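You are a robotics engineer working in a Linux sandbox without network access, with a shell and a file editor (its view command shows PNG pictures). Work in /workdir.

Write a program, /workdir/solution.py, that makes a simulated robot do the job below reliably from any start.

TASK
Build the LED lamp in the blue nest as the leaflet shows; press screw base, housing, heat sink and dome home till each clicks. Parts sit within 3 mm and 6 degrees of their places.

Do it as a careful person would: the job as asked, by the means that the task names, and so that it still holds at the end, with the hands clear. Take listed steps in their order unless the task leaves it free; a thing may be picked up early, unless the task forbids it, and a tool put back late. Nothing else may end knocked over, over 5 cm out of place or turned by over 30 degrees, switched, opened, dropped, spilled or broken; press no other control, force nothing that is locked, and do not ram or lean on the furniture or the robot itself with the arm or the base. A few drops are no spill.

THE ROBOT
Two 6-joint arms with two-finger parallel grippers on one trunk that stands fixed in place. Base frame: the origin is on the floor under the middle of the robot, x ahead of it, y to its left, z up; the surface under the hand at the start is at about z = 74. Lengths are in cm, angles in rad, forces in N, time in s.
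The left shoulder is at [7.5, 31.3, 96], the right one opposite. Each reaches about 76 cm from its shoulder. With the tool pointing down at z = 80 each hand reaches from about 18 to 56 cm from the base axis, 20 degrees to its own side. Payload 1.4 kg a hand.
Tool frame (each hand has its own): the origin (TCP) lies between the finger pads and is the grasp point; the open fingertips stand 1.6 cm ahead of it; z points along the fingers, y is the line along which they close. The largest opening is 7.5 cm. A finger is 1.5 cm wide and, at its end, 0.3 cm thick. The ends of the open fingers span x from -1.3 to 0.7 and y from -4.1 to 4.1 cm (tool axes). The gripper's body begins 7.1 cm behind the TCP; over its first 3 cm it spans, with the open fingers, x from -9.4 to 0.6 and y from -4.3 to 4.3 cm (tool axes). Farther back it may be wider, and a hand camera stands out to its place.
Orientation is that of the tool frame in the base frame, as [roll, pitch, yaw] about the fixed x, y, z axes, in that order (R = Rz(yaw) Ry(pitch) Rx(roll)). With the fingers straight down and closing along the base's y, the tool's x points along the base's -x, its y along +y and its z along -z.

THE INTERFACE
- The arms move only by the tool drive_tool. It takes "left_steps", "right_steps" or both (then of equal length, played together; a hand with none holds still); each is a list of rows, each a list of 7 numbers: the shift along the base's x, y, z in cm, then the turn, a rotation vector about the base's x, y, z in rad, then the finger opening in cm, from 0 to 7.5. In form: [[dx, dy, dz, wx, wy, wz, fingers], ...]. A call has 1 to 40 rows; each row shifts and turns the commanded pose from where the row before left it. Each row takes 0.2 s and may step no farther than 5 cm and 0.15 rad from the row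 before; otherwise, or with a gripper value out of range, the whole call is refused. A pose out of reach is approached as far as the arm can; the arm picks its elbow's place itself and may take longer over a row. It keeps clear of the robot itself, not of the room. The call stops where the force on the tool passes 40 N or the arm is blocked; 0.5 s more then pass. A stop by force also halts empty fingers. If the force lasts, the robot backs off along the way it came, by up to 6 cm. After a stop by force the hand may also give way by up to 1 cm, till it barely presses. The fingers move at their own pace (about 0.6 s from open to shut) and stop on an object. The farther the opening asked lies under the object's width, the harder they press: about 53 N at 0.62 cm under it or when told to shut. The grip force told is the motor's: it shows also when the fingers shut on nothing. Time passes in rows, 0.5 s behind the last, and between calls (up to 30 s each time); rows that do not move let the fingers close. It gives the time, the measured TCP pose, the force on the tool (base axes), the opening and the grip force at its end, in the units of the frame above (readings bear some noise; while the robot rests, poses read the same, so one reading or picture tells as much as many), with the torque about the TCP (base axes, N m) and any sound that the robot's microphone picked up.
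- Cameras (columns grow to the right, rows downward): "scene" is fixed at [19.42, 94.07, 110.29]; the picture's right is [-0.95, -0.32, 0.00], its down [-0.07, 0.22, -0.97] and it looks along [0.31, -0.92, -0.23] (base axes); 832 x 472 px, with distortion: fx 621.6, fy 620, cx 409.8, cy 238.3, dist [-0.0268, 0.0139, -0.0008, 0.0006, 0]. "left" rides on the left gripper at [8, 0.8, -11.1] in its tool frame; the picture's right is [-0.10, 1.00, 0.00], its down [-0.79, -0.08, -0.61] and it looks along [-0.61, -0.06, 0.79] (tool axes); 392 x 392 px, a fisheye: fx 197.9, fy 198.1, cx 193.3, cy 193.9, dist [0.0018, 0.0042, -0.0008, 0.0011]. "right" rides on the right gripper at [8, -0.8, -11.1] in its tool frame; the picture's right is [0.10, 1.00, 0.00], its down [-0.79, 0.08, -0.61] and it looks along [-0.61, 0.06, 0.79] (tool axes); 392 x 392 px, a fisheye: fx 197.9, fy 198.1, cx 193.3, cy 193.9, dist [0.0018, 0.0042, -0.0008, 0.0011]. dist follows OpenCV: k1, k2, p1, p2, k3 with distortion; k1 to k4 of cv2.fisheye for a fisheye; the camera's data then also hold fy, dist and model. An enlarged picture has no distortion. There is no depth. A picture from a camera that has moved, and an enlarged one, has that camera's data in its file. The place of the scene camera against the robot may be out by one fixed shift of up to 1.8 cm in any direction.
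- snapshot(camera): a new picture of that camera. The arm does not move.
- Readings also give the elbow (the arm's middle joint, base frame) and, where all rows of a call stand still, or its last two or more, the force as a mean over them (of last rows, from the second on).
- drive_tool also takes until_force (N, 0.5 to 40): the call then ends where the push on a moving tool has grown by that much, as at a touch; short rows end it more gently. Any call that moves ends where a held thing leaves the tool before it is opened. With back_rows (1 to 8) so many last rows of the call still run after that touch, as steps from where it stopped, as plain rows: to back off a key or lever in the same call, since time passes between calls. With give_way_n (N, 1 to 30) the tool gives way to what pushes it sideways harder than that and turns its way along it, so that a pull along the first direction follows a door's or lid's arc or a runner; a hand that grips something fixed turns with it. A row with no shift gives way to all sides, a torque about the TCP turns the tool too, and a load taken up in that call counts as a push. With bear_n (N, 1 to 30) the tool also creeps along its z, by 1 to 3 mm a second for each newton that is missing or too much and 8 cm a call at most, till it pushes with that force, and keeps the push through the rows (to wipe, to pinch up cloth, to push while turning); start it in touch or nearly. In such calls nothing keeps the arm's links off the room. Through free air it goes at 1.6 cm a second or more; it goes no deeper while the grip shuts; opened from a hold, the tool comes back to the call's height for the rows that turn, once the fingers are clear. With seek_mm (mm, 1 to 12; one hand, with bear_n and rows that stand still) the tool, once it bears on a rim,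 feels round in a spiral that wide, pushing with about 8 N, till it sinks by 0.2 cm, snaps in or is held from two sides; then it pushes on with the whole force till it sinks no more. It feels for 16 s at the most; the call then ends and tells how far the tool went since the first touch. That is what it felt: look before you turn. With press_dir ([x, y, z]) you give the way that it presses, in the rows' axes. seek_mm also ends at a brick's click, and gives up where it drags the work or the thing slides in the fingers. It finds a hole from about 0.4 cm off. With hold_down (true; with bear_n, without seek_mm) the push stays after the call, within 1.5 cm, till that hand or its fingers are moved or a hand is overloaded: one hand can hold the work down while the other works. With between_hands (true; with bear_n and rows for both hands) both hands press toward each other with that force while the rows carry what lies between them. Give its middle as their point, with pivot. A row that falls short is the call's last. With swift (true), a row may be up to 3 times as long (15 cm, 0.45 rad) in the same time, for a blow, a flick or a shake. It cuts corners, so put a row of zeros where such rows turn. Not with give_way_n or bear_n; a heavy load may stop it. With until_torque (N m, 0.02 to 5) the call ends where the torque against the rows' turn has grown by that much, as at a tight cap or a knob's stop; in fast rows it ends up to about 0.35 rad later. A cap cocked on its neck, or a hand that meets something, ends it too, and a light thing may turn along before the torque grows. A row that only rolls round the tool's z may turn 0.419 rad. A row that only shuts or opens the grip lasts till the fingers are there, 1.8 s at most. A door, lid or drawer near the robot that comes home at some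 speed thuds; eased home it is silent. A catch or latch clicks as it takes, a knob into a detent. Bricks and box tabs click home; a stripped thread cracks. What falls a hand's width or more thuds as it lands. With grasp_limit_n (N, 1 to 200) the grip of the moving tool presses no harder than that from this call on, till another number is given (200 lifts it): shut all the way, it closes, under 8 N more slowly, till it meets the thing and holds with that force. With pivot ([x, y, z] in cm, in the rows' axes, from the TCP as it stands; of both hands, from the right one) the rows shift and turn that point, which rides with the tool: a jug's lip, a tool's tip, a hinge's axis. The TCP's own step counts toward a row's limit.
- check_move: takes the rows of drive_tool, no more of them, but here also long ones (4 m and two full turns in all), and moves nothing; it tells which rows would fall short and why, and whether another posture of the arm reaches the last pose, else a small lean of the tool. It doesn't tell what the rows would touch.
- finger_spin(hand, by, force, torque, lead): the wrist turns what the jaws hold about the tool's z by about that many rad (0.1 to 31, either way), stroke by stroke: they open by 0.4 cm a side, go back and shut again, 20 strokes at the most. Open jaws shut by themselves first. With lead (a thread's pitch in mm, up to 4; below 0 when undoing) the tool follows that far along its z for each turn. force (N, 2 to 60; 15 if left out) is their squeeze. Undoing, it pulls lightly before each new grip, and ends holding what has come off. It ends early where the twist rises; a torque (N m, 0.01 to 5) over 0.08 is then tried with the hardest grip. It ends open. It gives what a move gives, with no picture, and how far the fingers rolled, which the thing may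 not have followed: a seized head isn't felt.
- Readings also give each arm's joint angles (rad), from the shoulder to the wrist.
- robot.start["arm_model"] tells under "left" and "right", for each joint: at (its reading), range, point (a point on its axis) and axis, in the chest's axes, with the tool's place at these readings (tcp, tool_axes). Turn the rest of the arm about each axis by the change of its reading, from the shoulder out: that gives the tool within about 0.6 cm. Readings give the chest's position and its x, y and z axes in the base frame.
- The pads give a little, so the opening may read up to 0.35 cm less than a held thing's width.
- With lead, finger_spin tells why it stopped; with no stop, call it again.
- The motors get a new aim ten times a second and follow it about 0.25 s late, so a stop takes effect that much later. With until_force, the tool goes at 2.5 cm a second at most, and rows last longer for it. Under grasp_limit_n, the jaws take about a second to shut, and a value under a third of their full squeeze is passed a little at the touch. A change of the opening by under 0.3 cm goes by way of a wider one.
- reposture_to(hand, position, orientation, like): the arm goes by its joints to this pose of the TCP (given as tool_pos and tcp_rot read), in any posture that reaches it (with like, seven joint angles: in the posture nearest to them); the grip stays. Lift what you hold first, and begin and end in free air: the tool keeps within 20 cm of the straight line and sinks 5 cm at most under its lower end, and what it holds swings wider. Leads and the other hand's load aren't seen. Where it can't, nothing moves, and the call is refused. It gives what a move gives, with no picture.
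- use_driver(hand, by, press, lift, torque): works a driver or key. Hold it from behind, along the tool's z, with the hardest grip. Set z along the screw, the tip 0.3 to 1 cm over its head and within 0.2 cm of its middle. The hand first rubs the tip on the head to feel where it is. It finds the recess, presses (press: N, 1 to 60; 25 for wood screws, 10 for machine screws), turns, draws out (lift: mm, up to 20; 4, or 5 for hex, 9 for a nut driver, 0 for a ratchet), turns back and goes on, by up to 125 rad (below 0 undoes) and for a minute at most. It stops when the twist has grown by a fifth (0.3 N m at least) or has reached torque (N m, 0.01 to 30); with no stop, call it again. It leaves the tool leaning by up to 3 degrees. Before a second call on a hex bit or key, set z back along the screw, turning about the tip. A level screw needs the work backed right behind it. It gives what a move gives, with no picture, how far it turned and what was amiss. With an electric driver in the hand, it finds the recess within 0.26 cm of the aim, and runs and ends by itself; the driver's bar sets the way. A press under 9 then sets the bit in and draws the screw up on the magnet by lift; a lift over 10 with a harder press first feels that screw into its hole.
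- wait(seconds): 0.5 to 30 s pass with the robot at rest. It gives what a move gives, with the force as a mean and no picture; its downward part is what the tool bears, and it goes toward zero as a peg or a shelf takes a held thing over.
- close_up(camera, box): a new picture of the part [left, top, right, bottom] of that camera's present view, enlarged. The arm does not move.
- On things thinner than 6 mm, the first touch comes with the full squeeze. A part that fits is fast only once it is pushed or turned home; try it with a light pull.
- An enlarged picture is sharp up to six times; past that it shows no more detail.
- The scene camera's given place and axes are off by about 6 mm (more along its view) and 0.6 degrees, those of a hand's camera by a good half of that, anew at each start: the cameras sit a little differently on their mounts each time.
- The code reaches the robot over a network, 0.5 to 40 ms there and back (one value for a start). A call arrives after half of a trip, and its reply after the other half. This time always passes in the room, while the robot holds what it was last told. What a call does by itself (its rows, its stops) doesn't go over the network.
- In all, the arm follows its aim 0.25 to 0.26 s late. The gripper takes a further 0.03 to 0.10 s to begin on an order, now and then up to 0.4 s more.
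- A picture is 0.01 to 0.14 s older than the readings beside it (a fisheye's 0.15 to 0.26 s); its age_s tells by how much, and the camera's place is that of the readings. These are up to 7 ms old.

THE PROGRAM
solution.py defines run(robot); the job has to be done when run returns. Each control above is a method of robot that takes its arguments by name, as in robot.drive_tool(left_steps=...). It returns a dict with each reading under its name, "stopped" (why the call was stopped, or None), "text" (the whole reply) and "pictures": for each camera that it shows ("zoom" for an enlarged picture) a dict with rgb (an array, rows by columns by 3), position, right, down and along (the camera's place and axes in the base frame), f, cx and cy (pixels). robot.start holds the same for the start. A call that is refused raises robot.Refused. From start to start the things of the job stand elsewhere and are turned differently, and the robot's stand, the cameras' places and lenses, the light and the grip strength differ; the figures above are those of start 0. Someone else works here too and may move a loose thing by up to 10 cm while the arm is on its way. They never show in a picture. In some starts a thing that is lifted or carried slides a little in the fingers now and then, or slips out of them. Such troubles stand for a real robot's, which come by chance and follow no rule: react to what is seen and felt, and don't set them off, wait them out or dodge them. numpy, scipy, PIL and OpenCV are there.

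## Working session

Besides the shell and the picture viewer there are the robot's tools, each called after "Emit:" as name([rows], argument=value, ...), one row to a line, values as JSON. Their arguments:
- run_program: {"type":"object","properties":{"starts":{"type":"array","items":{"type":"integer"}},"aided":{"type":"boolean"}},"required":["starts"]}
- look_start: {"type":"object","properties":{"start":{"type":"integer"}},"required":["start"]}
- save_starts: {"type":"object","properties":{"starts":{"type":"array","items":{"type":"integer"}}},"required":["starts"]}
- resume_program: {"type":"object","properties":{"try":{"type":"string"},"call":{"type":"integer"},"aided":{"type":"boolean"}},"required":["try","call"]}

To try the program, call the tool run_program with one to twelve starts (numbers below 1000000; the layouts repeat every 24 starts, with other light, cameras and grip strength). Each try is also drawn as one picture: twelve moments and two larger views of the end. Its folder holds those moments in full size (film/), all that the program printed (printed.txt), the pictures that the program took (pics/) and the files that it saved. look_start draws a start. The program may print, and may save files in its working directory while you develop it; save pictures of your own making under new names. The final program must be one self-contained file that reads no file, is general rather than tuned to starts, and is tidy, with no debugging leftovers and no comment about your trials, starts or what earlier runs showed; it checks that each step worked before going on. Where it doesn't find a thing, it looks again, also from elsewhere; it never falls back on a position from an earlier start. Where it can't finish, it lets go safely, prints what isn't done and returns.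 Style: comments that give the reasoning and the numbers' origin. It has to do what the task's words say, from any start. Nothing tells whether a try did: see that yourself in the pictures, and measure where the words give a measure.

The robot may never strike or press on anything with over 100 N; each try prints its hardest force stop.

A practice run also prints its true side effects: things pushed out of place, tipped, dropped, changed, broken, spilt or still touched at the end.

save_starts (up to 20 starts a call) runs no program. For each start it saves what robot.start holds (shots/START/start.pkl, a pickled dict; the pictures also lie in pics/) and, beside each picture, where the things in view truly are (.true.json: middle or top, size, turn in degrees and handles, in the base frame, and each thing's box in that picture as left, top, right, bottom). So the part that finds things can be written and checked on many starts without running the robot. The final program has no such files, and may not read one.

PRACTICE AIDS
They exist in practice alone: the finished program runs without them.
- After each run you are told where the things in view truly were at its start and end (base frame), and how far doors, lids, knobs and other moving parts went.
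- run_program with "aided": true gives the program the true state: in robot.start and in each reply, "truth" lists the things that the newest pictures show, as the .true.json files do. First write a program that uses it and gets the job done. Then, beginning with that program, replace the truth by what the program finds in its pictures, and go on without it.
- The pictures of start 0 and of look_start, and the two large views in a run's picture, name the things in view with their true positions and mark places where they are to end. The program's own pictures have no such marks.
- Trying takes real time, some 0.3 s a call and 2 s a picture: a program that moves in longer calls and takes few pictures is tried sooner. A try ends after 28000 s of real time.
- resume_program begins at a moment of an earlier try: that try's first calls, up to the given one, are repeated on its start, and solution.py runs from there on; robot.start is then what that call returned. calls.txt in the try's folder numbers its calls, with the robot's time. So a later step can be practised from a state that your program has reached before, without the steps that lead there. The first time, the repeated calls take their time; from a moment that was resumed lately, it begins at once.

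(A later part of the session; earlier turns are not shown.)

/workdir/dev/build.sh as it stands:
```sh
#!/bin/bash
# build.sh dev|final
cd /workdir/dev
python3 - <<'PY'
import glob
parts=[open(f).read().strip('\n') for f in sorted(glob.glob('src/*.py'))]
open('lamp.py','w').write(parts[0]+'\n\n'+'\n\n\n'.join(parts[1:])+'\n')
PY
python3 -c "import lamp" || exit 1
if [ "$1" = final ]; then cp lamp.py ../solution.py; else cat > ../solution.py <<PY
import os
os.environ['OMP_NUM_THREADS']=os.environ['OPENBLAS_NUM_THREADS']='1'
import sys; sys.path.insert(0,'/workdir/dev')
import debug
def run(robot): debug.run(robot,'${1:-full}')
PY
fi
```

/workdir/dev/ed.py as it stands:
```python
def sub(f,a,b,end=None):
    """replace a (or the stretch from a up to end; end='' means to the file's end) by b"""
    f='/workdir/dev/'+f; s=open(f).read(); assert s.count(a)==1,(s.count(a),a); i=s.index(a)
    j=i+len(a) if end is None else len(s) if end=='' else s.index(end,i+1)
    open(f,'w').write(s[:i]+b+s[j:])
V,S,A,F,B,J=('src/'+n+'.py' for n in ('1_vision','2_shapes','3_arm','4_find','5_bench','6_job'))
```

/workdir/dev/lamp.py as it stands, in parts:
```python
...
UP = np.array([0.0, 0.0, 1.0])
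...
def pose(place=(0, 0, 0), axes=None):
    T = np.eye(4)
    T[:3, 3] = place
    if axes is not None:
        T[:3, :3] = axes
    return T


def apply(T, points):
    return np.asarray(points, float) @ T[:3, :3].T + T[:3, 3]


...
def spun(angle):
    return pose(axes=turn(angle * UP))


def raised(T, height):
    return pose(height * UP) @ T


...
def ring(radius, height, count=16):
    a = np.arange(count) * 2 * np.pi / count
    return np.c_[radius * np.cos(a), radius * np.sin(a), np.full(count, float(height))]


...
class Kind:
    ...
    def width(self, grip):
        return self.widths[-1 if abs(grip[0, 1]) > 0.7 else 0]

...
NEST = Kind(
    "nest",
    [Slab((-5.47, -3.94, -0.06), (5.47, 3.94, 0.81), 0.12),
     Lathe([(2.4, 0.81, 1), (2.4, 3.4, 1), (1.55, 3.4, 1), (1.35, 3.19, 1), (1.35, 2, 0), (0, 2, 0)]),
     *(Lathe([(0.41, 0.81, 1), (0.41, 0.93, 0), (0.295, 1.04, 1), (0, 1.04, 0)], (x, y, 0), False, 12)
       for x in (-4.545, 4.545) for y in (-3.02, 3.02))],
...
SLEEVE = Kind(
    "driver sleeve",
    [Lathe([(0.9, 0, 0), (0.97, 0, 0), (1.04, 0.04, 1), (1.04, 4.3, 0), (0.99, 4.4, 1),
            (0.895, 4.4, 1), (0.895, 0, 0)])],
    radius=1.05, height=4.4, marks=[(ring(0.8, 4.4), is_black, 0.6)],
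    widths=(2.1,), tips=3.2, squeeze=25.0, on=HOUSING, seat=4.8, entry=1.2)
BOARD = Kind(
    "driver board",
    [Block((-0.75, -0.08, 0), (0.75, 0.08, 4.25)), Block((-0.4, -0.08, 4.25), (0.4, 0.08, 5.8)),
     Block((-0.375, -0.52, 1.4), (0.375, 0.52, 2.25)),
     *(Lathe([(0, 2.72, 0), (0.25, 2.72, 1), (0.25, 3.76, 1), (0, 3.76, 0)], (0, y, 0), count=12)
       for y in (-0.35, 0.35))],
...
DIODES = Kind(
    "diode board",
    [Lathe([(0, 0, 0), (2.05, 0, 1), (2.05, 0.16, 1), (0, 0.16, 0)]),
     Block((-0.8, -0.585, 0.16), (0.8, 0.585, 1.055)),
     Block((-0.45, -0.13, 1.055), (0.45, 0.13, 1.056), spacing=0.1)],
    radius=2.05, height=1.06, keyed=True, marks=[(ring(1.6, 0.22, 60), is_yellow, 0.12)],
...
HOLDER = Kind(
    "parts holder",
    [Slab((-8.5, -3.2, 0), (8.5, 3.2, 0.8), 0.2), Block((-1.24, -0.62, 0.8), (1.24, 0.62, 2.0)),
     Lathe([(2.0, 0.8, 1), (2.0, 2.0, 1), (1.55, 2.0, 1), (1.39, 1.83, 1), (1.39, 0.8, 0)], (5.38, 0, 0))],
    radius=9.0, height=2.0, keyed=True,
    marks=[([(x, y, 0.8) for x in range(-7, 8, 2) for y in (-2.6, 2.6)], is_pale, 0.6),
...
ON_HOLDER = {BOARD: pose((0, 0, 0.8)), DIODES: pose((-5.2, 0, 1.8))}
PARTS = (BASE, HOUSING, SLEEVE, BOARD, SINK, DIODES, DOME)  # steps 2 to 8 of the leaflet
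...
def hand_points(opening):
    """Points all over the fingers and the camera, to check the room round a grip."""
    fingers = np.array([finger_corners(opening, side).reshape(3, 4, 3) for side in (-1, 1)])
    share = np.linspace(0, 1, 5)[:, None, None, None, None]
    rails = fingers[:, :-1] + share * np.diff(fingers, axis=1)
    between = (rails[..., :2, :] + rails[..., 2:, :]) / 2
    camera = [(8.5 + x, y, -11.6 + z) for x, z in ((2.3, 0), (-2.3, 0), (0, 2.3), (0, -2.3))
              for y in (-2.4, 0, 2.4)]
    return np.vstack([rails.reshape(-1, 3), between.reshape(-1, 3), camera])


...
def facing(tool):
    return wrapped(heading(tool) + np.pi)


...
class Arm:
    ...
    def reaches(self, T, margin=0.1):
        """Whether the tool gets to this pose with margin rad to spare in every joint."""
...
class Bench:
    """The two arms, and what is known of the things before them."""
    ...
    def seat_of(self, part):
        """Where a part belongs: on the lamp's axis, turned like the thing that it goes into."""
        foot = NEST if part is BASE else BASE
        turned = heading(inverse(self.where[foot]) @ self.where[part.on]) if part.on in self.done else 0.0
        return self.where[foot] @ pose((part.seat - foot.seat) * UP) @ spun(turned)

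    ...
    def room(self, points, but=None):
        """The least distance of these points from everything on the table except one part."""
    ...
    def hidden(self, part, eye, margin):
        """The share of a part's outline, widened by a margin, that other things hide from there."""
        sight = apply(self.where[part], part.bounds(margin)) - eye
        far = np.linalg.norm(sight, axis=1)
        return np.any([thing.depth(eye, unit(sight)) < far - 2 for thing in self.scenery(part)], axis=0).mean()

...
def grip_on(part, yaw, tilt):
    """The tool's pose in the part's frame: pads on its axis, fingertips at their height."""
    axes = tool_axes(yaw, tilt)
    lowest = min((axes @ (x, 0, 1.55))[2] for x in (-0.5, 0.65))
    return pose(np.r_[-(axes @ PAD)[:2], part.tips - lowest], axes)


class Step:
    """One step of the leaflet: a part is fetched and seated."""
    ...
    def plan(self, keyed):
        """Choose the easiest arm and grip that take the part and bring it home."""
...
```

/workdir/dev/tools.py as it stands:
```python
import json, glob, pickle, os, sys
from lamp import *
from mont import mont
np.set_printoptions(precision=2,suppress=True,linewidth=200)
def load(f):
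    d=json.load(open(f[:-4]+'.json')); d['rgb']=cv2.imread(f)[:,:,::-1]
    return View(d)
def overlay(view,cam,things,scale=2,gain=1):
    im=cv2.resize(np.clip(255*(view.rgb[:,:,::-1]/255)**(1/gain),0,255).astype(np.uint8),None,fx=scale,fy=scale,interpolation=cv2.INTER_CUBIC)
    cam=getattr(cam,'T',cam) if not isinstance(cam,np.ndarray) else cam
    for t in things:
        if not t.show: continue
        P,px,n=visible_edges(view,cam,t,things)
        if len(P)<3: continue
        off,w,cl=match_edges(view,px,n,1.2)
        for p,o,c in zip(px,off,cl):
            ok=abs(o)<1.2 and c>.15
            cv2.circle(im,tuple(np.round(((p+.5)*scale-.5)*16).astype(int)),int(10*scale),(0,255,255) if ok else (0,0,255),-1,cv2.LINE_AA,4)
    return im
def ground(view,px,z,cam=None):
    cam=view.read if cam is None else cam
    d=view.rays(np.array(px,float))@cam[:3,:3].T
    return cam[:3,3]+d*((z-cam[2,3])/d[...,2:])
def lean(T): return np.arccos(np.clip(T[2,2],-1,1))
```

```bash
cd /workdir/dev; ls; ls ../shots/12 ../shots/12/pics; python3 -c "
import json;print(json.dumps(json.load(open('../shots/12/pics/000_scene.true.json')))[:1500])
import pickle,numpy as np;s=pickle.load(open('../shots/12/start.pkl','rb'));m=s['arm_model']['left']
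for k in m: print(k,np.round(m[k],2).tolist())"; sed -n '/^ON_HOLDER/,/^FINGER =/p' src/2_shapes.py
```

```text
__pycache__
atcall.py
build.sh
cal1.py
debug.py
debug_023.py
ed.py
exps.py
exps_old.py
fa.py
fr.py
fr2.py
handview.py
helds.py
hs.py
ja.py
kin.py
lamp.py
lamp_023.py
last.sh
leads.py
lib0.py
models.py
mont.py
names.py
perview.py
picsheet.py
pinch.py
planmap.py
plot.py
qa.py
sa.py
seg.sh
show.py
slv.py
src
src_015
src_023
src_050
src_058
st.sh
summ.py
t_a.py
t_b.py
t_board.py
t_c.py
t_h.py
t_search.py
t_tab.py
thold.py
tmount.py
tools.py
tprior.py
w.sh
which
yaws.py
zs.py
../shots/12:
pics
start.pkl

../shots/12/pics:
000_left.json
000_left.png
000_left.true.json
000_right.json
000_right.png
000_right.true.json
000_scene.json
000_scene.png
000_scene.true.json
{"time_s": 0.0, "things": [{"name": "driver sleeve", "centre": [46.8, -15.2, 76.2], "size": [2.1, 2.1, 4.4], "yaw": -92.0, "tilt": 0, "foot_top_z": [74.0, 78.4], "box": [491, 313, 502, 337]}, {"name": "driver board", "centre": [56.5, 15.9, 77.7], "size": [1.5, 1.2, 5.8], "yaw": -111.0, "tilt": 0, "foot_top_z": [74.8, 80.6]}, {"name": "diode board", "centre": [58.4, 20.8, 76.3], "size": [4.1, 4.1, 1.0], "yaw": -111.0, "tilt": 0, "foot_top_z": [75.8, 76.8]}, {"name": "screw base", "centre": [56.3, 3.3, 75.3], "size": [2.6, 2.6, 2.6], "yaw": -53.0, "tilt": 51, "foot_top_z": [73.0, 77.6], "box": [457, 277, 471, 287]}, {"name": "lamp housing", "centre": [38.9, 13.8, 76.1], "size": [5.4, 5.4, 4.2], "yaw": 41.0, "tilt": 0, "foot_top_z": [74.0, 78.2], "box": [364, 275, 383, 299]}, {"name": "heat sink", "centre": [57.6, -11.5, 75.0], "size": [5.4, 5.4, 2.0], "yaw": 94.0, "tilt": 0, "foot_top_z": [74.0, 76.0], "box": [503, 297, 529, 316]}, {"name": "diffuser dome", "centre": [40.7, -7.0, 75.9], "size": [5.5, 5.5, 3.8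], "yaw": -100.0, "tilt": 0, "foot_top_z": [74.0, 77.8], "box": [433, 312, 459, 336]}]}
at [-0.63, 0.08, 0.0, 1.8, 1.26, 1.59, -0.63]
range [[-2.58, 3.02], [-1.54, 2.06], [0.0, 0.0], [0.03, 3.05], [-1.54, 1.54], [0.03, 3.11], [-2.06, 2.06]]
point [[6.0, 30.0, -4.09], [7.62, 31.17, 0.0], [7.62, 31.17, 0.0], [9.31, 32.39, 26.32], [29.71, 47.14, 24.63], [32.93, 49.48, 17.25], [29.71, 47.22, 13.7]]
axis [[0.0, 0.0, -1.0], [-0.59, 0.81, 0.0], [0.0, 0.0, 0.0], [-0.59, 0.81, 0.0], [-0.59, 0.81, 0.0], [0.81, 0.59, 0.0], [0.01, -0.02, 1.0]]
ON_HOLDER = {BOARD: pose((0, 0, 0.8)), DIODES: pose((-5.2, 0, 1.8))}

PARTS = (BASE, HOUSING, SLEEVE, BOARD, SINK, DIODES, DOME)  # steps 2 to 8 of the leaflet

# The poses in which each kind may be met over a spot on the table. The thread is too fine
# for a rough search, so each side that the base may lean to is fitted by itself.
STANCES = [*((part, [pose()]) for part in (BASE, HOUSING, SLEEVE, SINK, DOME)),
           (DIODES, [raised(spun(a), ON_HOLDER[DIODES][2, 3]) for a in np.radians(range(0, 180, 15))]),
           *((TIPPED, [pose(0.4 * UP, turn(lean))]) for lean in ring(np.pi / 4, 0, 24))]

# Two pairs of ribs in the sleeve guide the driver board along the sleeve's x.
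# Their tops slope in toward the slot.
RIBS = [Hull([(i * x, j * y, z) for x in (0.55, 0.9)
              for y, z in ((0.13, 0), (0.13, 3.95), (0.33, 4.3), (0.33, 0))])
        for i in (-1, 1) for j in (-1, 1)]

# A finger in the tool frame, with y counted from its pad: cross-sections as
# (z, least x, greatest x, thickness), and its outline as the hand's camera sees it.
FINGER = ((1.6, -0.6, 0.7, 0.3), (-1.35, -3.4, 0.7, 0.8), (-5.2, -9.4, 0.7, 3.0))Traceback (most recent call last):
  File "<string>", line 4, in <module>
    for k in m: print(k,np.round(m[k],2).tolist())
                        ~~~~~~~~^^^^^^^^
    return _wrapfunc(a, 'round', decimals=decimals, out=out)
    return _wrapit(obj, method, *args, **kwds)
    result = getattr(arr, method)(*args, **kwds)
numpy._core._exceptions._UFuncOutputCastingError: Cannot cast ufunc 'multiply' output from dtype('float64') to dtype('bool') with casting rule 'same_kind'
```

```bash
cd /workdir/dev; cat planmap.py; cat > layouts.py <<'E'
import json,glob,pickle,types,numpy as np
from lamp import *
NESTS={0:(51,5),1:(46,-5),2:(46,0),3:(46,-5),4:(51,10),5:(46,5),6:(51,10),7:(46,0),8:(46,5),9:(51,-5),10:(51,0),11:(46,-5),12:(51,0),13:(51,0),14:(46,10),15:(46,5),16:(46,10),17:(51,0),18:(51,0),19:(46,10),20:(46,0),21:(51,5),22:(46,-5),23:(46,5)}
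def truth(n):
    t={}
    for f in glob.glob(f'/workdir/shots/{n}/pics/*.true.json'):
        t.update({x['name']:x for x in json.load(open(f))['things']})
    return t
def bench(n):
    s=pickle.load(open(f'/workdir/shots/{n}/start.pkl','rb')); b=Bench(types.SimpleNamespace(start=s)); t=truth(n)
    for k in PARTS:
        if k.name in t: x=t[k.name]; b.where[k]=pose((*x['centre'][:2],max(x['foot_top_z'][0],74)))@spun(np.radians(x['yaw']))
    b.where[HOLDER]=b.where[BOARD]@inverse(ON_HOLDER[BOARD]); b.where[DIODES]=b.where[HOLDER]@ON_HOLDER[DIODES]
    b.where[NEST]=pose((*NESTS[n],74))@spun(-np.pi/2)
    return b
if __name__=='__main__':
    for n in range(24):
        t=truth(n); print(n,NESTS[n],*[f"{k.name.split()[-1][:3]}{t[k.name]['centre'][:2]}"+(f"/{t[k.name]['yaw']:.0f}" if k is BOARD else '')+(f" TILT{t[k.name]['tilt']}" if t[k.name]['tilt']>2 else '') if k.name in t else 'MISSING' for k in PARTS if k is not DIODES], t.get('leaflet',{}).get('centre',''),t.get('leaflet',{}).get('size',''))
E
python3 layouts.py
```

```text
from tools import *
from multiprocessing import Pool
class R: start=pickle.load(open('/workdir/runs/023_start24/start.pkl','rb'))
def one(a):
    pi,nx,ny,dx,dy,yaw=a; part=PARTS[pi]; b=Bench(R)
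    b.where[NEST]=pose((nx,ny,74))@spun(-np.pi/2)
    for p in PARTS[:pi]: b.where[p]=b.seat_of(p); b.done.append(p)
    b.where[part]=pose((nx+dx,ny+dy,74))@spun(yaw); s=Step(b,part)
    try: s.plan(part.keyed or part is SLEEVE)
    except Trouble: return '  ----   '
    T=b.where[part]@s.grip
    return f"{s.arm.side[0]}{np.degrees(facing(T)):4.0f}/{180-np.degrees(lean(T)):.0f} r{min(b.room(apply(T,hand_points(max(part.widths)+1.8)),part),9):.1f} h{b.hidden(part,(T@s.arm.mount)[:3,3],0):.1f}"
if __name__=='__main__':
    P=Pool(2)
    for pi in (1,2,4,6):
        r=PARTS[pi].radius+.1
        pos=[(3.94+r,0),(3.94+r,1.1),(3.94+r,3),(3.94+r,6),(6+r,0),(0,5.5+r),(-3.94-r,0),(-3.94-r,3)]
        t=time.time(); print(PARTS[pi].name,*P.map(one,[(pi,51,5,dx,dy,0.7) for dx,dy in pos]),f'{time.time()-t:.0f}s',sep=' | ')
0 (51, 5) bas[32.2, 14.1] hou[46.1, 13.4] sle[56.1, 6.1] boa[52.2, 27.2]/-110 sin[37.6, -4.6] dom[44.8, -16.3]  
1 (46, -5) bas[26.4, 16.2] hou[47.0, -25.2] sle[33.8, -28.3] boa[48.8, 15.6]/-103 sin[33.7, 2.6] dom[26.7, -9.1] [69.2, -6.5, 87.3] [42.0, 19.3, 26.5]
2 (46, 0) bas[40.1, -7.2] hou[46.1, -15.8] sle[58.6, 6.5] boa[49.7, 23.1]/-98 sin[31.4, -3.4] dom[37.8, 8.3]  
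3 (46, -5) bas[42.0, 8.7] hou[45.4, -18.2] sle[29.4, -26.7] boa[53.2, 12.6]/-123 sin[36.6, -14.7] dom[53.7, -23.1]  
4 (51, 10) bas[64.2, 6.4] hou[40.6, 12.1] sle[52.2, -5.6] boa[45.6, 32.3]/-101 sin[38.6, -13.6] dom[57.7, 6.1]  
5 (46, 5) bas[31.0, 2.5] hou[46.6, -9.8] sle[57.8, 4.6] boa[49.2, 25.3]/-99 sin[30.4, -8.6] dom[34.4, 9.5]  
6 (51, 10) bas[54.0, 1.4] hou[62.9, 16.5] sle[48.7, -17.2] boa[38.4, 24.4]/-63 sin[38.0, 8.3] dom[62.1, -1.7]  
7 (46, 0) bas[54.2, -20.7] hou[40.1, -24.2] sle[39.8, 11.0] boa[54.0, 19.7]/-118 sin[46.2, -13.0] dom[30.8, 2.6]  
8 (46, 5) bas[56.4, 24.3] hou[34.6, -8.5] sle[55.2, 3.8] boa[49.0, 24.4]/-89 sin[54.0, -17.3] dom[47.6, -8.5]  
9 (51, -5) bas[32.1, -10.9] hou[56.1, 9.2] sle[39.5, -11.9] boa[40.2, 6.4]/-107 sin[49.9, -20.7] dom[51.2, -38.0]  
10 (51, 0) bas[63.1, 7.5] hou[63.2, -1.8] sle[45.5, -9.9] boa[43.7, 21.7]/-119 sin[34.4, -18.7] dom[44.3, -17.4]  
11 (46, -5) bas[31.0, -16.4] hou[54.1, -25.9] sle[53.2, -33.8] boa[35.1, 15.6]/-57 sin[53.2, 6.9] dom[54.8, -11.8]  
12 (51, 0) bas[56.3, 3.3] TILT51 hou[38.9, 13.8] sle[46.8, -15.2] boa[56.5, 15.9]/-111 sin[57.6, -11.5] dom[40.7, -7.0]  
13 (51, 0) bas[65.5, -6.4] hou[53.7, -11.8] sle[55.9, -19.0] boa[52.3, 16.9]/-78 sin[53.0, -30.3] dom[44.3, -19.3]  
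14 (46, 10) bas[54.8, 18.9] hou[64.5, -14.7] sle[50.6, -13.6] boa[42.4, 29.1]/-110 sin[32.5, 2.1] dom[53.8, 0.2]  
15 (46, 5) bas[35.9, -7.8] hou[34.6, -17.7] sle[56.6, -24.8] boa[48.1, 24.1]/-54 sin[47.1, -12.3] dom[53.4, 4.0] [71.2, -0.7, 87.3] [42.0, 19.3, 26.5]
16 (46, 10) bas[41.7, -10.0] hou[31.3, 16.8] sle[35.4, 9.3] boa[41.7, 32.0]/-88 sin[32.7, -18.0] dom[38.0, -2.8] [64.9, 17.0, 87.3] [42.0, 19.3, 26.5]
17 (51, 0) bas[40.1, 7.3] hou[59.8, 3.6] sle[29.1, -1.5] boa[57.0, 20.8]/-67 sin[43.8, -23.2] dom[51.1, -13.4]  
18 (51, 0) bas[45.1, -11.0] hou[38.4, 6.1] sle[42.0, -18.5] boa[52.9, 17.7]/-106 sin[54.2, -14.0] dom[59.3, 2.8]  
19 (46, 10) bas[37.7, 34.7] hou[43.5, -2.0] sle[50.6, 0.0] boa[46.4, 28.7]/-91 sin[41.7, -20.4] dom[29.9, 16.1]  
20 (46, 0) bas[35.9, 21.6] hou[33.8, -2.0] sle[42.0, -14.3] boa[50.3, 21.0]/-100 sin[58.9, -5.8] dom[51.0, -14.9]  
21 (51, 5) bas[35.8, 34.7] hou[43.0, 11.8] sle[41.2, 0.1] boa[53.7, 24.7]/-103 sin[59.3, -13.1] dom[61.0, 6.6]  
22 (46, -5) bas[53.0, -20.3] hou[30.2, 1.6] sle[41.0, -22.7] boa[46.1, 15.9]/-53 sin[58.4, -8.4] dom[40.0, -39.0]  
23 (46, 5) bas[43.6, 14.4] hou[53.8, 0.3] sle[40.9, -0.5] boa[52.9, 22.4]/-79 sin[35.0, -14.2] dom[61.2, -17.6]  
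```

```bash
cd /workdir/dev; python3 - <<'E'
from ed import *
sub(S,'''    """Points all over the fingers and the camera, to check the room round a grip."""''','''    """Points all over the hand, to check the room round a grip. The body's span is given;
    its motor, the camera and the camera's stalk were measured in the scene picture."""''')
sub(S,'''    camera = [(8.5 + x, y, -11.6 + z) for x, z in ((2.3, 0), (-2.3, 0), (0, 2.3), (0, -2.3))
              for y in (-2.4, 0, 2.4)]
    return np.vstack([rails.reshape(-1, 3), between.reshape(-1, 3), camera])''','''    roots = fingers[:, -1] - 1.2 * UP
    body = [(x, y, z) for x in np.linspace(-9.4, 0.6, 6) for y in np.linspace(-4.3, 4.3, 7) for z in (-7, -8.6)]
    motor = np.vstack([ring(2.9, z, 8) - (4.4, 0, 0) for z in (-11, -13, -15)])
    stalk = [(x, y, -11.5) for x in np.arange(-1, 7, 1.5) for y in (-1.3, 1.3)]
    camera = [(8.5 + x, y, -11.6 + z) for x, z in ((2.3, 0), (-2.3, 0), (0, 2.3), (0, -2.3))
              for y in (-2.4, 0, 2.4)]
    return np.vstack([np.reshape(p, (-1, 3)) for p in (rails, between, roots, body, motor, stalk, camera)])''')
E
./build.sh full; cat > t_why.py <<'E'
from layouts import *
import sys
def lean(T): return np.degrees(np.arccos(np.clip(-T[2,2],-1,1)))
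def upto(b,part):
    for p in PARTS[:PARTS.index(part)]: b.where[p]=b.seat_of(p); b.done.append(p)
def margin(arm,T):
    ok=[m for m in np.arange(-.1,.32,.02) if arm.reaches(T,m)]
    return max(ok) if ok else -1
if __name__=='__main__':
  for n in (12,18,3,7,17,21,13):
    b=bench(n); upto(b,BOARD); here=b.where[BOARD]; hand=hand_points(1.96)
    for arm in b.arms:
        for yaw in (0,np.pi):
            row=[]
            for tilt in (-20,-10,0,10,20,27,33,45):
                take=here@grip_on(BOARD,yaw,np.radians(tilt))
                row.append(f"{tilt}: m{margin(arm,take):.2f}/{margin(arm,raised(take,4)):.2f}/{margin(arm,raised(take,7)):.2f} h{max(b.hidden(BOARD,(raised(take,h)@arm.mount)[:3,3],0.3) for h in (0,4)):.1f}" if margin(arm,take)>-1 else '-')
            print(n,arm.side[0],f'{np.degrees(facing(take)):.0f}',*row,sep=' | ')
E
python3 t_why.py
```

```text
12 | l | -111 | -20: m0.08/-1.00/-1.00 h0.0 | -10: m0.10/-1.00/-1.00 h0.0 | 0: m0.10/-1.00/-1.00 h0.0 | 10: m0.06/-1.00/-1.00 h0.0 | - | - | - | -
12 | l | 69 | - | - | - | 10: m0.06/-1.00/-1.00 h0.0 | 20: m0.10/-1.00/-1.00 h0.0 | 27: m0.10/-1.00/-1.00 h0.0 | 33: m0.10/-1.00/-1.00 h0.0 | 45: m0.04/-1.00/-1.00 h0.0
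12 | r | -111 | - | - | - | - | - | - | - | -
12 | r | 69 | - | - | - | - | - | - | - | -
18 | l | -106 | -20: m0.24/0.20/0.12 h0.0 | -10: m0.26/0.22/0.16 h0.0 | 0: m0.26/0.22/0.16 h0.0 | 10: m0.26/0.22/0.16 h0.0 | 20: m0.26/0.22/0.12 h0.0 | 27: m0.24/0.18/0.06 h0.0 | 33: m0.22/0.14/0.02 h0.0 | 45: m0.12/0.00/-1.00 h0.0
18 | l | 74 | -20: m0.22/0.18/0.08 h0.0 | -10: m0.24/0.20/0.12 h0.0 | 0: m0.26/0.22/0.16 h0.0 | 10: m0.26/0.22/0.16 h0.0 | 20: m0.26/0.22/0.14 h0.0 | 27: m0.26/0.22/0.12 h0.0 | 33: m0.24/0.20/0.08 h0.0 | 45: m0.20/0.08/-0.04 h0.0
18 | r | -106 | - | - | - | - | - | - | - | -
18 | r | 74 | - | - | - | - | - | - | - | -
3 | l | -123 | -20: m0.26/0.24/0.20 h0.0 | -10: m0.26/0.22/0.18 h0.0 | 0: m0.22/0.20/0.12 h0.0 | 10: m0.20/0.12/-0.02 h0.0 | 20: m0.14/-0.06/-1.00 h0.0 | 27: m-0.02/-1.00/-1.00 h0.0 | - | -
3 | l | 57 | - | -10: m0.04/-1.00/-1.00 h0.0 | 0: m0.14/0.08/-1.00 h0.0 | 10: m0.20/0.16/0.06 h0.0 | 20: m0.24/0.20/0.14 h0.0 | 27: m0.24/0.22/0.18 h0.0 | 33: m0.26/0.22/0.18 h0.0 | 45: m0.26/0.24/0.20 h0.0
3 | r | -123 | - | - | - | - | - | - | - | -
3 | r | 57 | - | - | - | - | - | - | - | 45: m0.24/0.22/0.20 h0.0
7 | l | -118 | -20: m0.30/0.30/0.28 h0.0 | -10: m0.30/0.28/0.24 h0.0 | 0: m0.28/0.24/0.20 h0.0 | 10: m0.22/0.20/0.06 h0.0 | 20: m0.14/0.04/-1.00 h0.0 | 27: m0.04/-1.00/-1.00 h0.0 | - | -
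7 | l | 62 | - | -10: m0.12/-0.06/-1.00 h0.0 | 0: m0.20/0.14/0.02 h0.0 | 10: m0.24/0.20/0.16 h0.0 | 20: m0.28/0.24/0.20 h0.0 | 27: m0.30/0.26/0.24 h0.0 | 33: m0.30/0.28/0.26 h0.0 | 45: m0.30/0.30/0.28 h0.0
7 | r | -118 | - | - | - | - | - | - | - | -
7 | r | 62 | - | - | - | - | - | - | - | -
17 | l | -67 | - | - | - | 10: m0.12/0.02/-1.00 h0.0 | 20: m0.22/0.20/0.14 h0.0 | 27: m0.28/0.26/0.22 h0.0 | 33: m0.30/0.30/0.26 h0.0 | 45: m0.30/0.30/0.30 h0.0
17 | l | 113 | -20: m0.06/0.06/0.06 h0.0 | -10: m0.02/0.02/0.02 h0.0 | 0: m-0.02/-0.02/-0.02 h0.0 | 10: m-0.08/-1.00/-1.00 h0.0 | - | - | - | -
17 | r | -67 | - | - | - | - | - | - | - | -
17 | r | 113 | - | - | - | - | - | - | - | -
21 | l | -103 | -20: m0.28/0.26/0.24 h0.0 | -10: m0.30/0.26/0.24 h0.0 | 0: m0.28/0.26/0.22 h0.0 | 10: m0.28/0.24/0.16 h0.0 | 20: m0.26/0.20/0.08 h0.0 | 27: m0.24/0.14/0.00 h0.0 | 33: m0.20/0.06/-0.08 h0.0 | 45: m-0.02/-1.00/-1.00 h0.0
21 | l | 77 | -20: m0.18/0.12/-0.02 h0.0 | -10: m0.22/0.20/0.10 h0.0 | 0: m0.26/0.22/0.16 h0.0 | 10: m0.28/0.24/0.20 h0.0 | 20: m0.28/0.26/0.22 h0.0 | 27: m0.30/0.26/0.22 h0.0 | 33: m0.28/0.26/0.22 h0.0 | 45: m0.28/0.26/0.18 h0.0
21 | r | -103 | - | - | - | - | - | - | - | -
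21 | r | 77 | - | - | - | - | - | - | - | -
13 | l | -78 | - | -10: m0.04/-1.00/-1.00 h0.0 | 0: m0.20/0.16/0.04 h0.0 | 10: m0.28/0.24/0.20 h0.0 | 20: m0.30/0.30/0.28 h0.0 | 27: m0.30/0.30/0.30 h0.0 | 33: m0.30/0.30/0.30 h0.0 | 45: m0.30/0.30/0.30 h0.0
13 | l | 102 | -20: m0.18/0.18/0.18 h0.0 | -10: m0.14/0.14/0.14 h0.0 | 0: m0.08/0.08/0.08 h0.0 | 10: m0.02/0.02/0.02 h0.0 | 20: m-0.06/-0.06/-1.00 h0.0 | - | - | -
13 | r | -78 | - | - | - | - | - | - | - | -
13 | r | 102 | - | - | - | - | - | - | - | -
```

```bash
cd /workdir/dev; cat > t_plan.py <<'E'
import os; os.environ['OMP_NUM_THREADS']=os.environ['OPENBLAS_NUM_THREADS']='1'
from t_why import *
from multiprocessing import Pool
import time
def desc(b,part):
    s=Step(b,part)
    try: s.plan(part.keyed or part is SLEEVE)
    except Trouble: return '   ---- none ----   '
    T=b.where[part]@s.grip; r=b.room(apply(T,hand_points(max(part.widths)+1.8)),part); m=margin(s.arm,raised(T,7))
    return f"{s.arm.side[0]}{np.degrees(facing(T)):4.0f}/{lean(T):2.0f} r{min(r,9):.1f} m{m:.2f}"+('!' if r<1.2 or m<.12 else ' ')+('e' if part is BOARD and part.width(s.grip)>.5 else ' ')
def one(n):
    out=[]
    for part in PARTS:
        b=bench(n); upto(b,part); out.append(desc(b,part))
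    return f'{n:2d} '+'|'.join(out)
if __name__=='__main__':
    t=time.time()
    for l in Pool(2).imap(one,range(24)): print(l)
    print(time.time()-t)
E
python3 t_plan.py
```

```text
 0 l -31/27 r1.8 m0.30  |l -22/27 r2.0 m0.30  |   ---- none ----   |l  70/27 r3.0 m0.30  |l -48/27 r5.6 m0.30  |l -20/27 r5.3 m0.30  |r  19/27 r8.3 m0.30  
 1 l -64/27 r1.5 m0.30  |r   7/27 r4.5 m0.30  |r -46/27 r5.5 m0.30  |r  77/45 r1.5 m0.18  |r  50/27 r3.0 m0.30  |l -13/27 r5.3 m0.30  |r  65/27 r2.1 m0.30  
 2 r  34/27 r2.2 m0.30  |r  20/27 r5.5 m0.30  |l -54/33 r2.1 m0.22  |l -98/27 r2.9 m0.28  |r  46/27 r3.1 m0.30  |l  -8/27 r5.3 m0.30  |l -34/27 r3.4 m0.30  
 3 l -31/27 r3.8 m0.30  |r  17/27 r2.9 m0.30  |r  58/27 r3.2 m0.30  |l  57/27 r3.0 m0.18  |r  27/27 r4.5 m0.30  |l -33/27 r5.3 m0.30  |r   8/27 r6.2 m0.30  
 4 l -22/39 r1.0 m0.18! |l -27/27 r3.4 m0.30  |l -48/27 r4.5 m0.12  |l  79/27 r3.0 m0.30  |r  27/33 r7.3 m0.30  |l -11/27 r5.3 m0.30  |   ---- none ----   
 5 l -48/27 r1.4 m0.30  |r  26/27 r4.8 m0.30  |l -16/27 r1.3 m0.16  |l  81/27 r3.0 m0.30  |r  41/27 r1.3 m0.30  |l  -9/27 r5.3 m0.30  |l -36/27 r3.8 m0.30  
 6 l -41/27 r1.3 m0.24  |l -13/27 r4.9 m0.12  |r  37/33 r9.0 m0.30  |l -63/27 r2.9 m0.30  |l -34/27 r3.1 m0.30  |l  27/27 r5.3 m0.30  |l -19/45 r1.4 m0.22  
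 7 r  11/27 r3.7 m0.30  |r  10/27 r5.5 m0.30  |l -69/27 r4.7 m0.30  |l  62/27 r3.0 m0.24  |r  23/27 r3.1 m0.30  |l -28/27 r5.3 m0.30  |l -48/27 r2.7 m0.30  
 8 l  -6/27 r2.8 m0.30  |r  37/27 r4.9 m0.30  |l  22/33 r1.5 m0.20  |l -89/27 r2.9 m0.30  |r  15/27 r2.1 m0.30  |l   1/27 r5.3 m0.30  |r  27/27 r3.1 m0.30  
 9 r  36/27 r2.3 m0.30  |l -23/27 r4.5 m0.28  |r  -2/27 r4.5 m0.30  |r  73/27 r3.0 m0.30  |r  12/27 r4.9 m0.30  |l -17/33 r5.3 m0.30  |r -10/27 r9.0 m0.30  
10 l -22/33 r3.2 m0.12  |r  26/39 r2.2 m0.12  |r   7/27 r2.0 m0.30  |l  61/39 r3.1 m0.30  |r  22/27 r3.3 m0.30  |l -29/27 r5.3 m0.30  |r  18/27 r6.6 m0.30  
11 r  39/27 r1.5 m0.30  |r   5/27 r1.8 m0.30  |r  25/27 r9.0 m0.30  |l -57/27 r2.9 m0.30  |l -26/27 r3.1 m0.30  |l -57/27 r5.9 m0.30  |r   0/27 r1.9 m0.30  
12 l -28/27 r0.7 m0.20! |l -26/27 r8.1 m0.30  |r  30/27 r3.7 m0.30  |   ---- none ----   |r  20/27 r2.3 m0.28  |l -21/27 r5.3 m0.30  |r  34/27 r4.8 m0.30  
13 r  22/39 r1.0 m0.12! |r  21/27 r2.0 m0.30  |r  62/27 r4.3 m0.30  |l -78/39 r3.1 m0.30  |r  -0/27 r4.0 m0.30  |l  12/27 r5.3 m0.30  |r  16/27 r7.4 m0.30  
14 l -13/27 r3.2 m0.30  |r  15/33 r3.2 m0.16  |r  70/27 r7.6 m0.30  |l  70/27 r3.0 m0.30  |l -46/27 r4.2 m0.30  |l -20/27 r5.3 m0.30  |l -22/33 r1.2 m0.30  
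15 r  37/27 r2.7 m0.30  |r  23/27 r3.6 m0.30  |r  56/27 r8.6 m0.30  |l -54/27 r2.9 m0.30  |r  23/27 r5.7 m0.30  |l  36/27 r5.3 m0.30  |l -29/20 r0.4 m0.22! 
16 l -48/27 r2.5 m0.30  |l -38/27 r1.7 m0.30  |l -55/27 r2.8 m0.30  |l  92/27 r3.0 m0.30  |r  24/27 r1.7 m0.30  |l   2/27 r5.3 m0.30  |l -46/27 r3.4 m0.30  
17 l -34/27 r5.2 m0.30  |l -26/33 r2.3 m0.18  |l -64/27 r4.2 m0.30  |l -67/39 r3.1 m0.30  |r  10/27 r4.2 m0.30  |l  23/27 r5.3 m0.30  |r  20/27 r3.2 m0.30  
18 r  26/27 r2.5 m0.30  |l -36/27 r6.0 m0.30  |r  18/27 r7.5 m0.30  |l  74/33 r1.9 m0.08! |r  18/27 r3.7 m0.30  |l -16/27 r5.3 m0.30  |l -77/45 r0.1 m0.18! 
19 l   8/27 r4.2 m0.30  |l -41/27 r2.0 m0.30  |l -34/27 r1.7 m0.30  |l -91/27 r2.9 m0.30  |r  15/27 r9.0 m0.30  |l  -1/27 r5.3 m0.30  |l -50/27 r2.2 m0.30  
20 l -16/27 r4.5 m0.30  |r  45/27 r4.2 m0.30  |r  -6/27 r4.5 m0.30  |l-100/27 r2.9 m0.26  |r  25/27 r3.0 m0.16  |l -10/27 r5.3 m0.30  |r  19/27 r4.4 m0.30  
21 l   9/27 r4.3 m0.30  |l -26/27 r4.2 m0.30  |l -10/27 r3.0 m0.30  |l  77/27 r3.0 m0.22  |r  18/27 r7.0 m0.26  |l -13/27 r5.3 m0.30  |l -23/27 r1.1 m0.06! 
22 r  12/27 r3.5 m0.30  |r  53/27 r3.0 m0.30  |r  32/27 r7.2 m0.30  |l -53/27 r2.9 m0.30  |r  22/27 r2.9 m0.22  |l -53/27 r6.1 m0.30  |r -15/27 r8.6 m0.30  
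23 l -23/27 r1.3 m0.30  |l -32/27 r2.7 m0.22  |l -21/33 r1.4 m0.30  |l -79/27 r2.9 m0.30  |r  29/27 r4.4 m0.30  |l  11/27 r5.3 m0.30  |r  13/27 r9.0 m0.24  
14.474579811096191
```

```bash
cd /workdir/runs; cat 0{30,31,49,50,54,58,59}_*/printed.txt | grep Trouble | sed 's/in row [0-9]*//' | sort | uniq -c | sort -rn; for d in 0{30,31,49,50,54,58}_*; do grep -m1 -H "not where it was seen" $d/log.txt | sed 's/log.txt//; s/TROUBLE//; s/is not.*//' ; done | tr '\n' ';'; cd ../dev; cat > t_map.py <<'E'
from t_plan import *
def cell(a):
    pi,n,dx,dy=a; part=PARTS[pi]; b=bench(n); upto(b,part)
    for k in (*PARTS[pi+1:],HOLDER): b.where.pop(k)
    if abs(dx)<3.94+part.radius and abs(dy)<5.47+part.radius and np.hypot(max(abs(dx)-3.94,0),max(abs(dy)-5.47,0))<part.radius: return '   '
    b.where[part]=pose(b.where[NEST][:3,3]+(dx,dy,0))@spun(.7); s=Step(b,part)
    try: s.plan(part is SLEEVE)
    except Trouble: return ' X '
    T=b.where[part]@s.grip; r=b.room(apply(T,hand_points(max(part.widths)+1.8)),part)
    return ' . ' if r>2.5 else f'{r:.1f}'
if __name__=='__main__':
    P=Pool(2); ys=range(-12,13,2)
    for dx in range(16,-1,-2):
        print(f'{dx:2d}',*[' '.join(P.map(cell,[(pi,int(sys.argv[1]),dx,dy) for dy in ys])) for pi in (2,4,6)],sep=' | ')
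E
python3 t_map.py 18
```

```text
     20 Trouble: the diffuser dome is not to be made out at the lamp.
     13 Trouble: the screw base is not where it was seen.
     12 Trouble: there is no way to reach the driver board.
      9 Trouble: the screw base is nowhere to be seen.
      8 Trouble: the heat sink is nowhere to be seen.
      7 Trouble: the driver board is not where it was seen.
      5 Trouble: the lamp housing is not where it was seen.
      4 Trouble: the heat sink has slipped out of the fingers.
      3 Trouble: the driver board is not to be made out at the lamp.
      3 Trouble: the diffuser dome is not where it was seen.
      2 Trouble: the right arm was stopped: stopped  (right hand): the held thing left the tool; the commanded pose is now the measured one.
      2 Trouble: the left arm was stopped: stopped  (left hand): the held thing left the tool; the commanded pose is now the measured one.
      2 Trouble: the left arm fell short.
      2 Trouble: the heat sink is not where it was seen.
      2 Trouble: the driver board could not be seated.
      2 Trouble: the diffuser dome could not be seated.
      1 Trouble: there is no way to reach the tipped screw base.
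      1 Trouble: the tipped screw base is not where it was seen.
      1 Trouble: the screw base could not be seated.
      1 Trouble: the heat sink is not to be made out at the lamp.
      1 Trouble: the heat sink could not be seated.
      1 Trouble: the fingers get no good hold of the driver sleeve.
      1 Trouble: the driver sleeve is not where it was seen.
      1 Trouble: the driver board does not go in.
030_start100/:[44 40s]  the screw base ;030_start107/:[28 30s]  the screw base ;030_start98/:[88 83s]  the lamp housing ;031_start121/:[82 76s]  the lamp housing ;031_start126/:[19 20s]  the screw base ;031_start128/:[431 408s]  the diffuser dome ;031_start131/:[387 377s]  the diffuser dome ;049_start144/:[21 22s]  the screw base ;049_start145/:[260 255s]  the heat sink ;049_start148/:[462 375s]  the driver board ;050_start171/:[20 20s]  the screw base ;050_start174/:[19 19s]  the screw base ;050_start178/:[18 21s]  the screw base ;054_start193/:[291 274s]  the heat sink ;054_start196/:[112 93s]  the lamp housing ;054_start197/:[415 394s]  the diffuser dome ;058_start217/:[154 142s]  the driver sleeve ;058_start220/:[17 20s]  the screw base ;058_start221/:[22 21s]  the screw base ;058_start226/:[77 76s]  the lamp housing ;16 |  .   .   .   .   .   .   X   .   .   .   .   .   .  |  .   .   .   .  1.8 1.8  X  1.8 1.8  .   .   .   .  |  .   .   .   .  1.4 1.4  X  1.4 1.4  .   .   .   . 
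14 |  .   .   .   .  2.2  .  1.3  .   .   .   .   .   .  |  .   .   .   .  1.8 1.8 1.3 1.8 1.8  .   .   .   .  |  .   .   .   .  1.4 1.4 1.3 1.4 1.4  .   .   .   . 
12 |  .   .   .  1.7 2.3 2.5 1.9 2.3  .   .   .   .   .  |  .   .   .  2.3 1.9 1.7 1.1 1.7 1.9 2.3  .   .   .  |  .   .   .   .  1.8 1.7 1.1 1.7 1.8  .   .   .   . 
10 |  .   .   .   .  1.8 1.3 1.3 1.9  .   .   .   .   .  |  .   .  2.2 1.3 1.2 0.7 0.6 0.7 1.2 1.3 2.2  .   .  |  .   .  2.1 1.3 1.2 0.6 0.4 0.6 1.2 1.2 2.1  .   . 
 8 |  .   .  2.3 1.2 1.8 1.2 1.0 1.7 2.1 2.1  .   .   .  |  .  2.0 1.4 0.8 0.7 0.4  X  0.4 0.7 0.8 1.4 2.0  .  |  .  1.9 1.3 0.8  X   X   X   X   X  0.8 1.3 1.9  . 
 6 |  .   .  1.3 1.3 1.1 0.3 0.3 0.7 1.5 2.0 2.1  .   .  |  .  1.2 1.4                             1.4 1.2  .  |  .  1.2 1.4                             1.4 1.2  . 
 4 |  .  2.1 1.4                             1.9  .   .  | 2.2 1.3                                     1.3 2.2 | 2.0 1.2                                     1.2 2.0
 2 |  .  2.1 1.5                             1.3  .   .  | 2.0 1.2                                     1.2 2.0 | 1.8 1.4                                     1.4 1.8
 0 |  .  2.1 1.5                             1.3  .   .  | 2.2 1.5                                     1.5 2.2 | 1.9 1.4                                     1.4 1.9
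```

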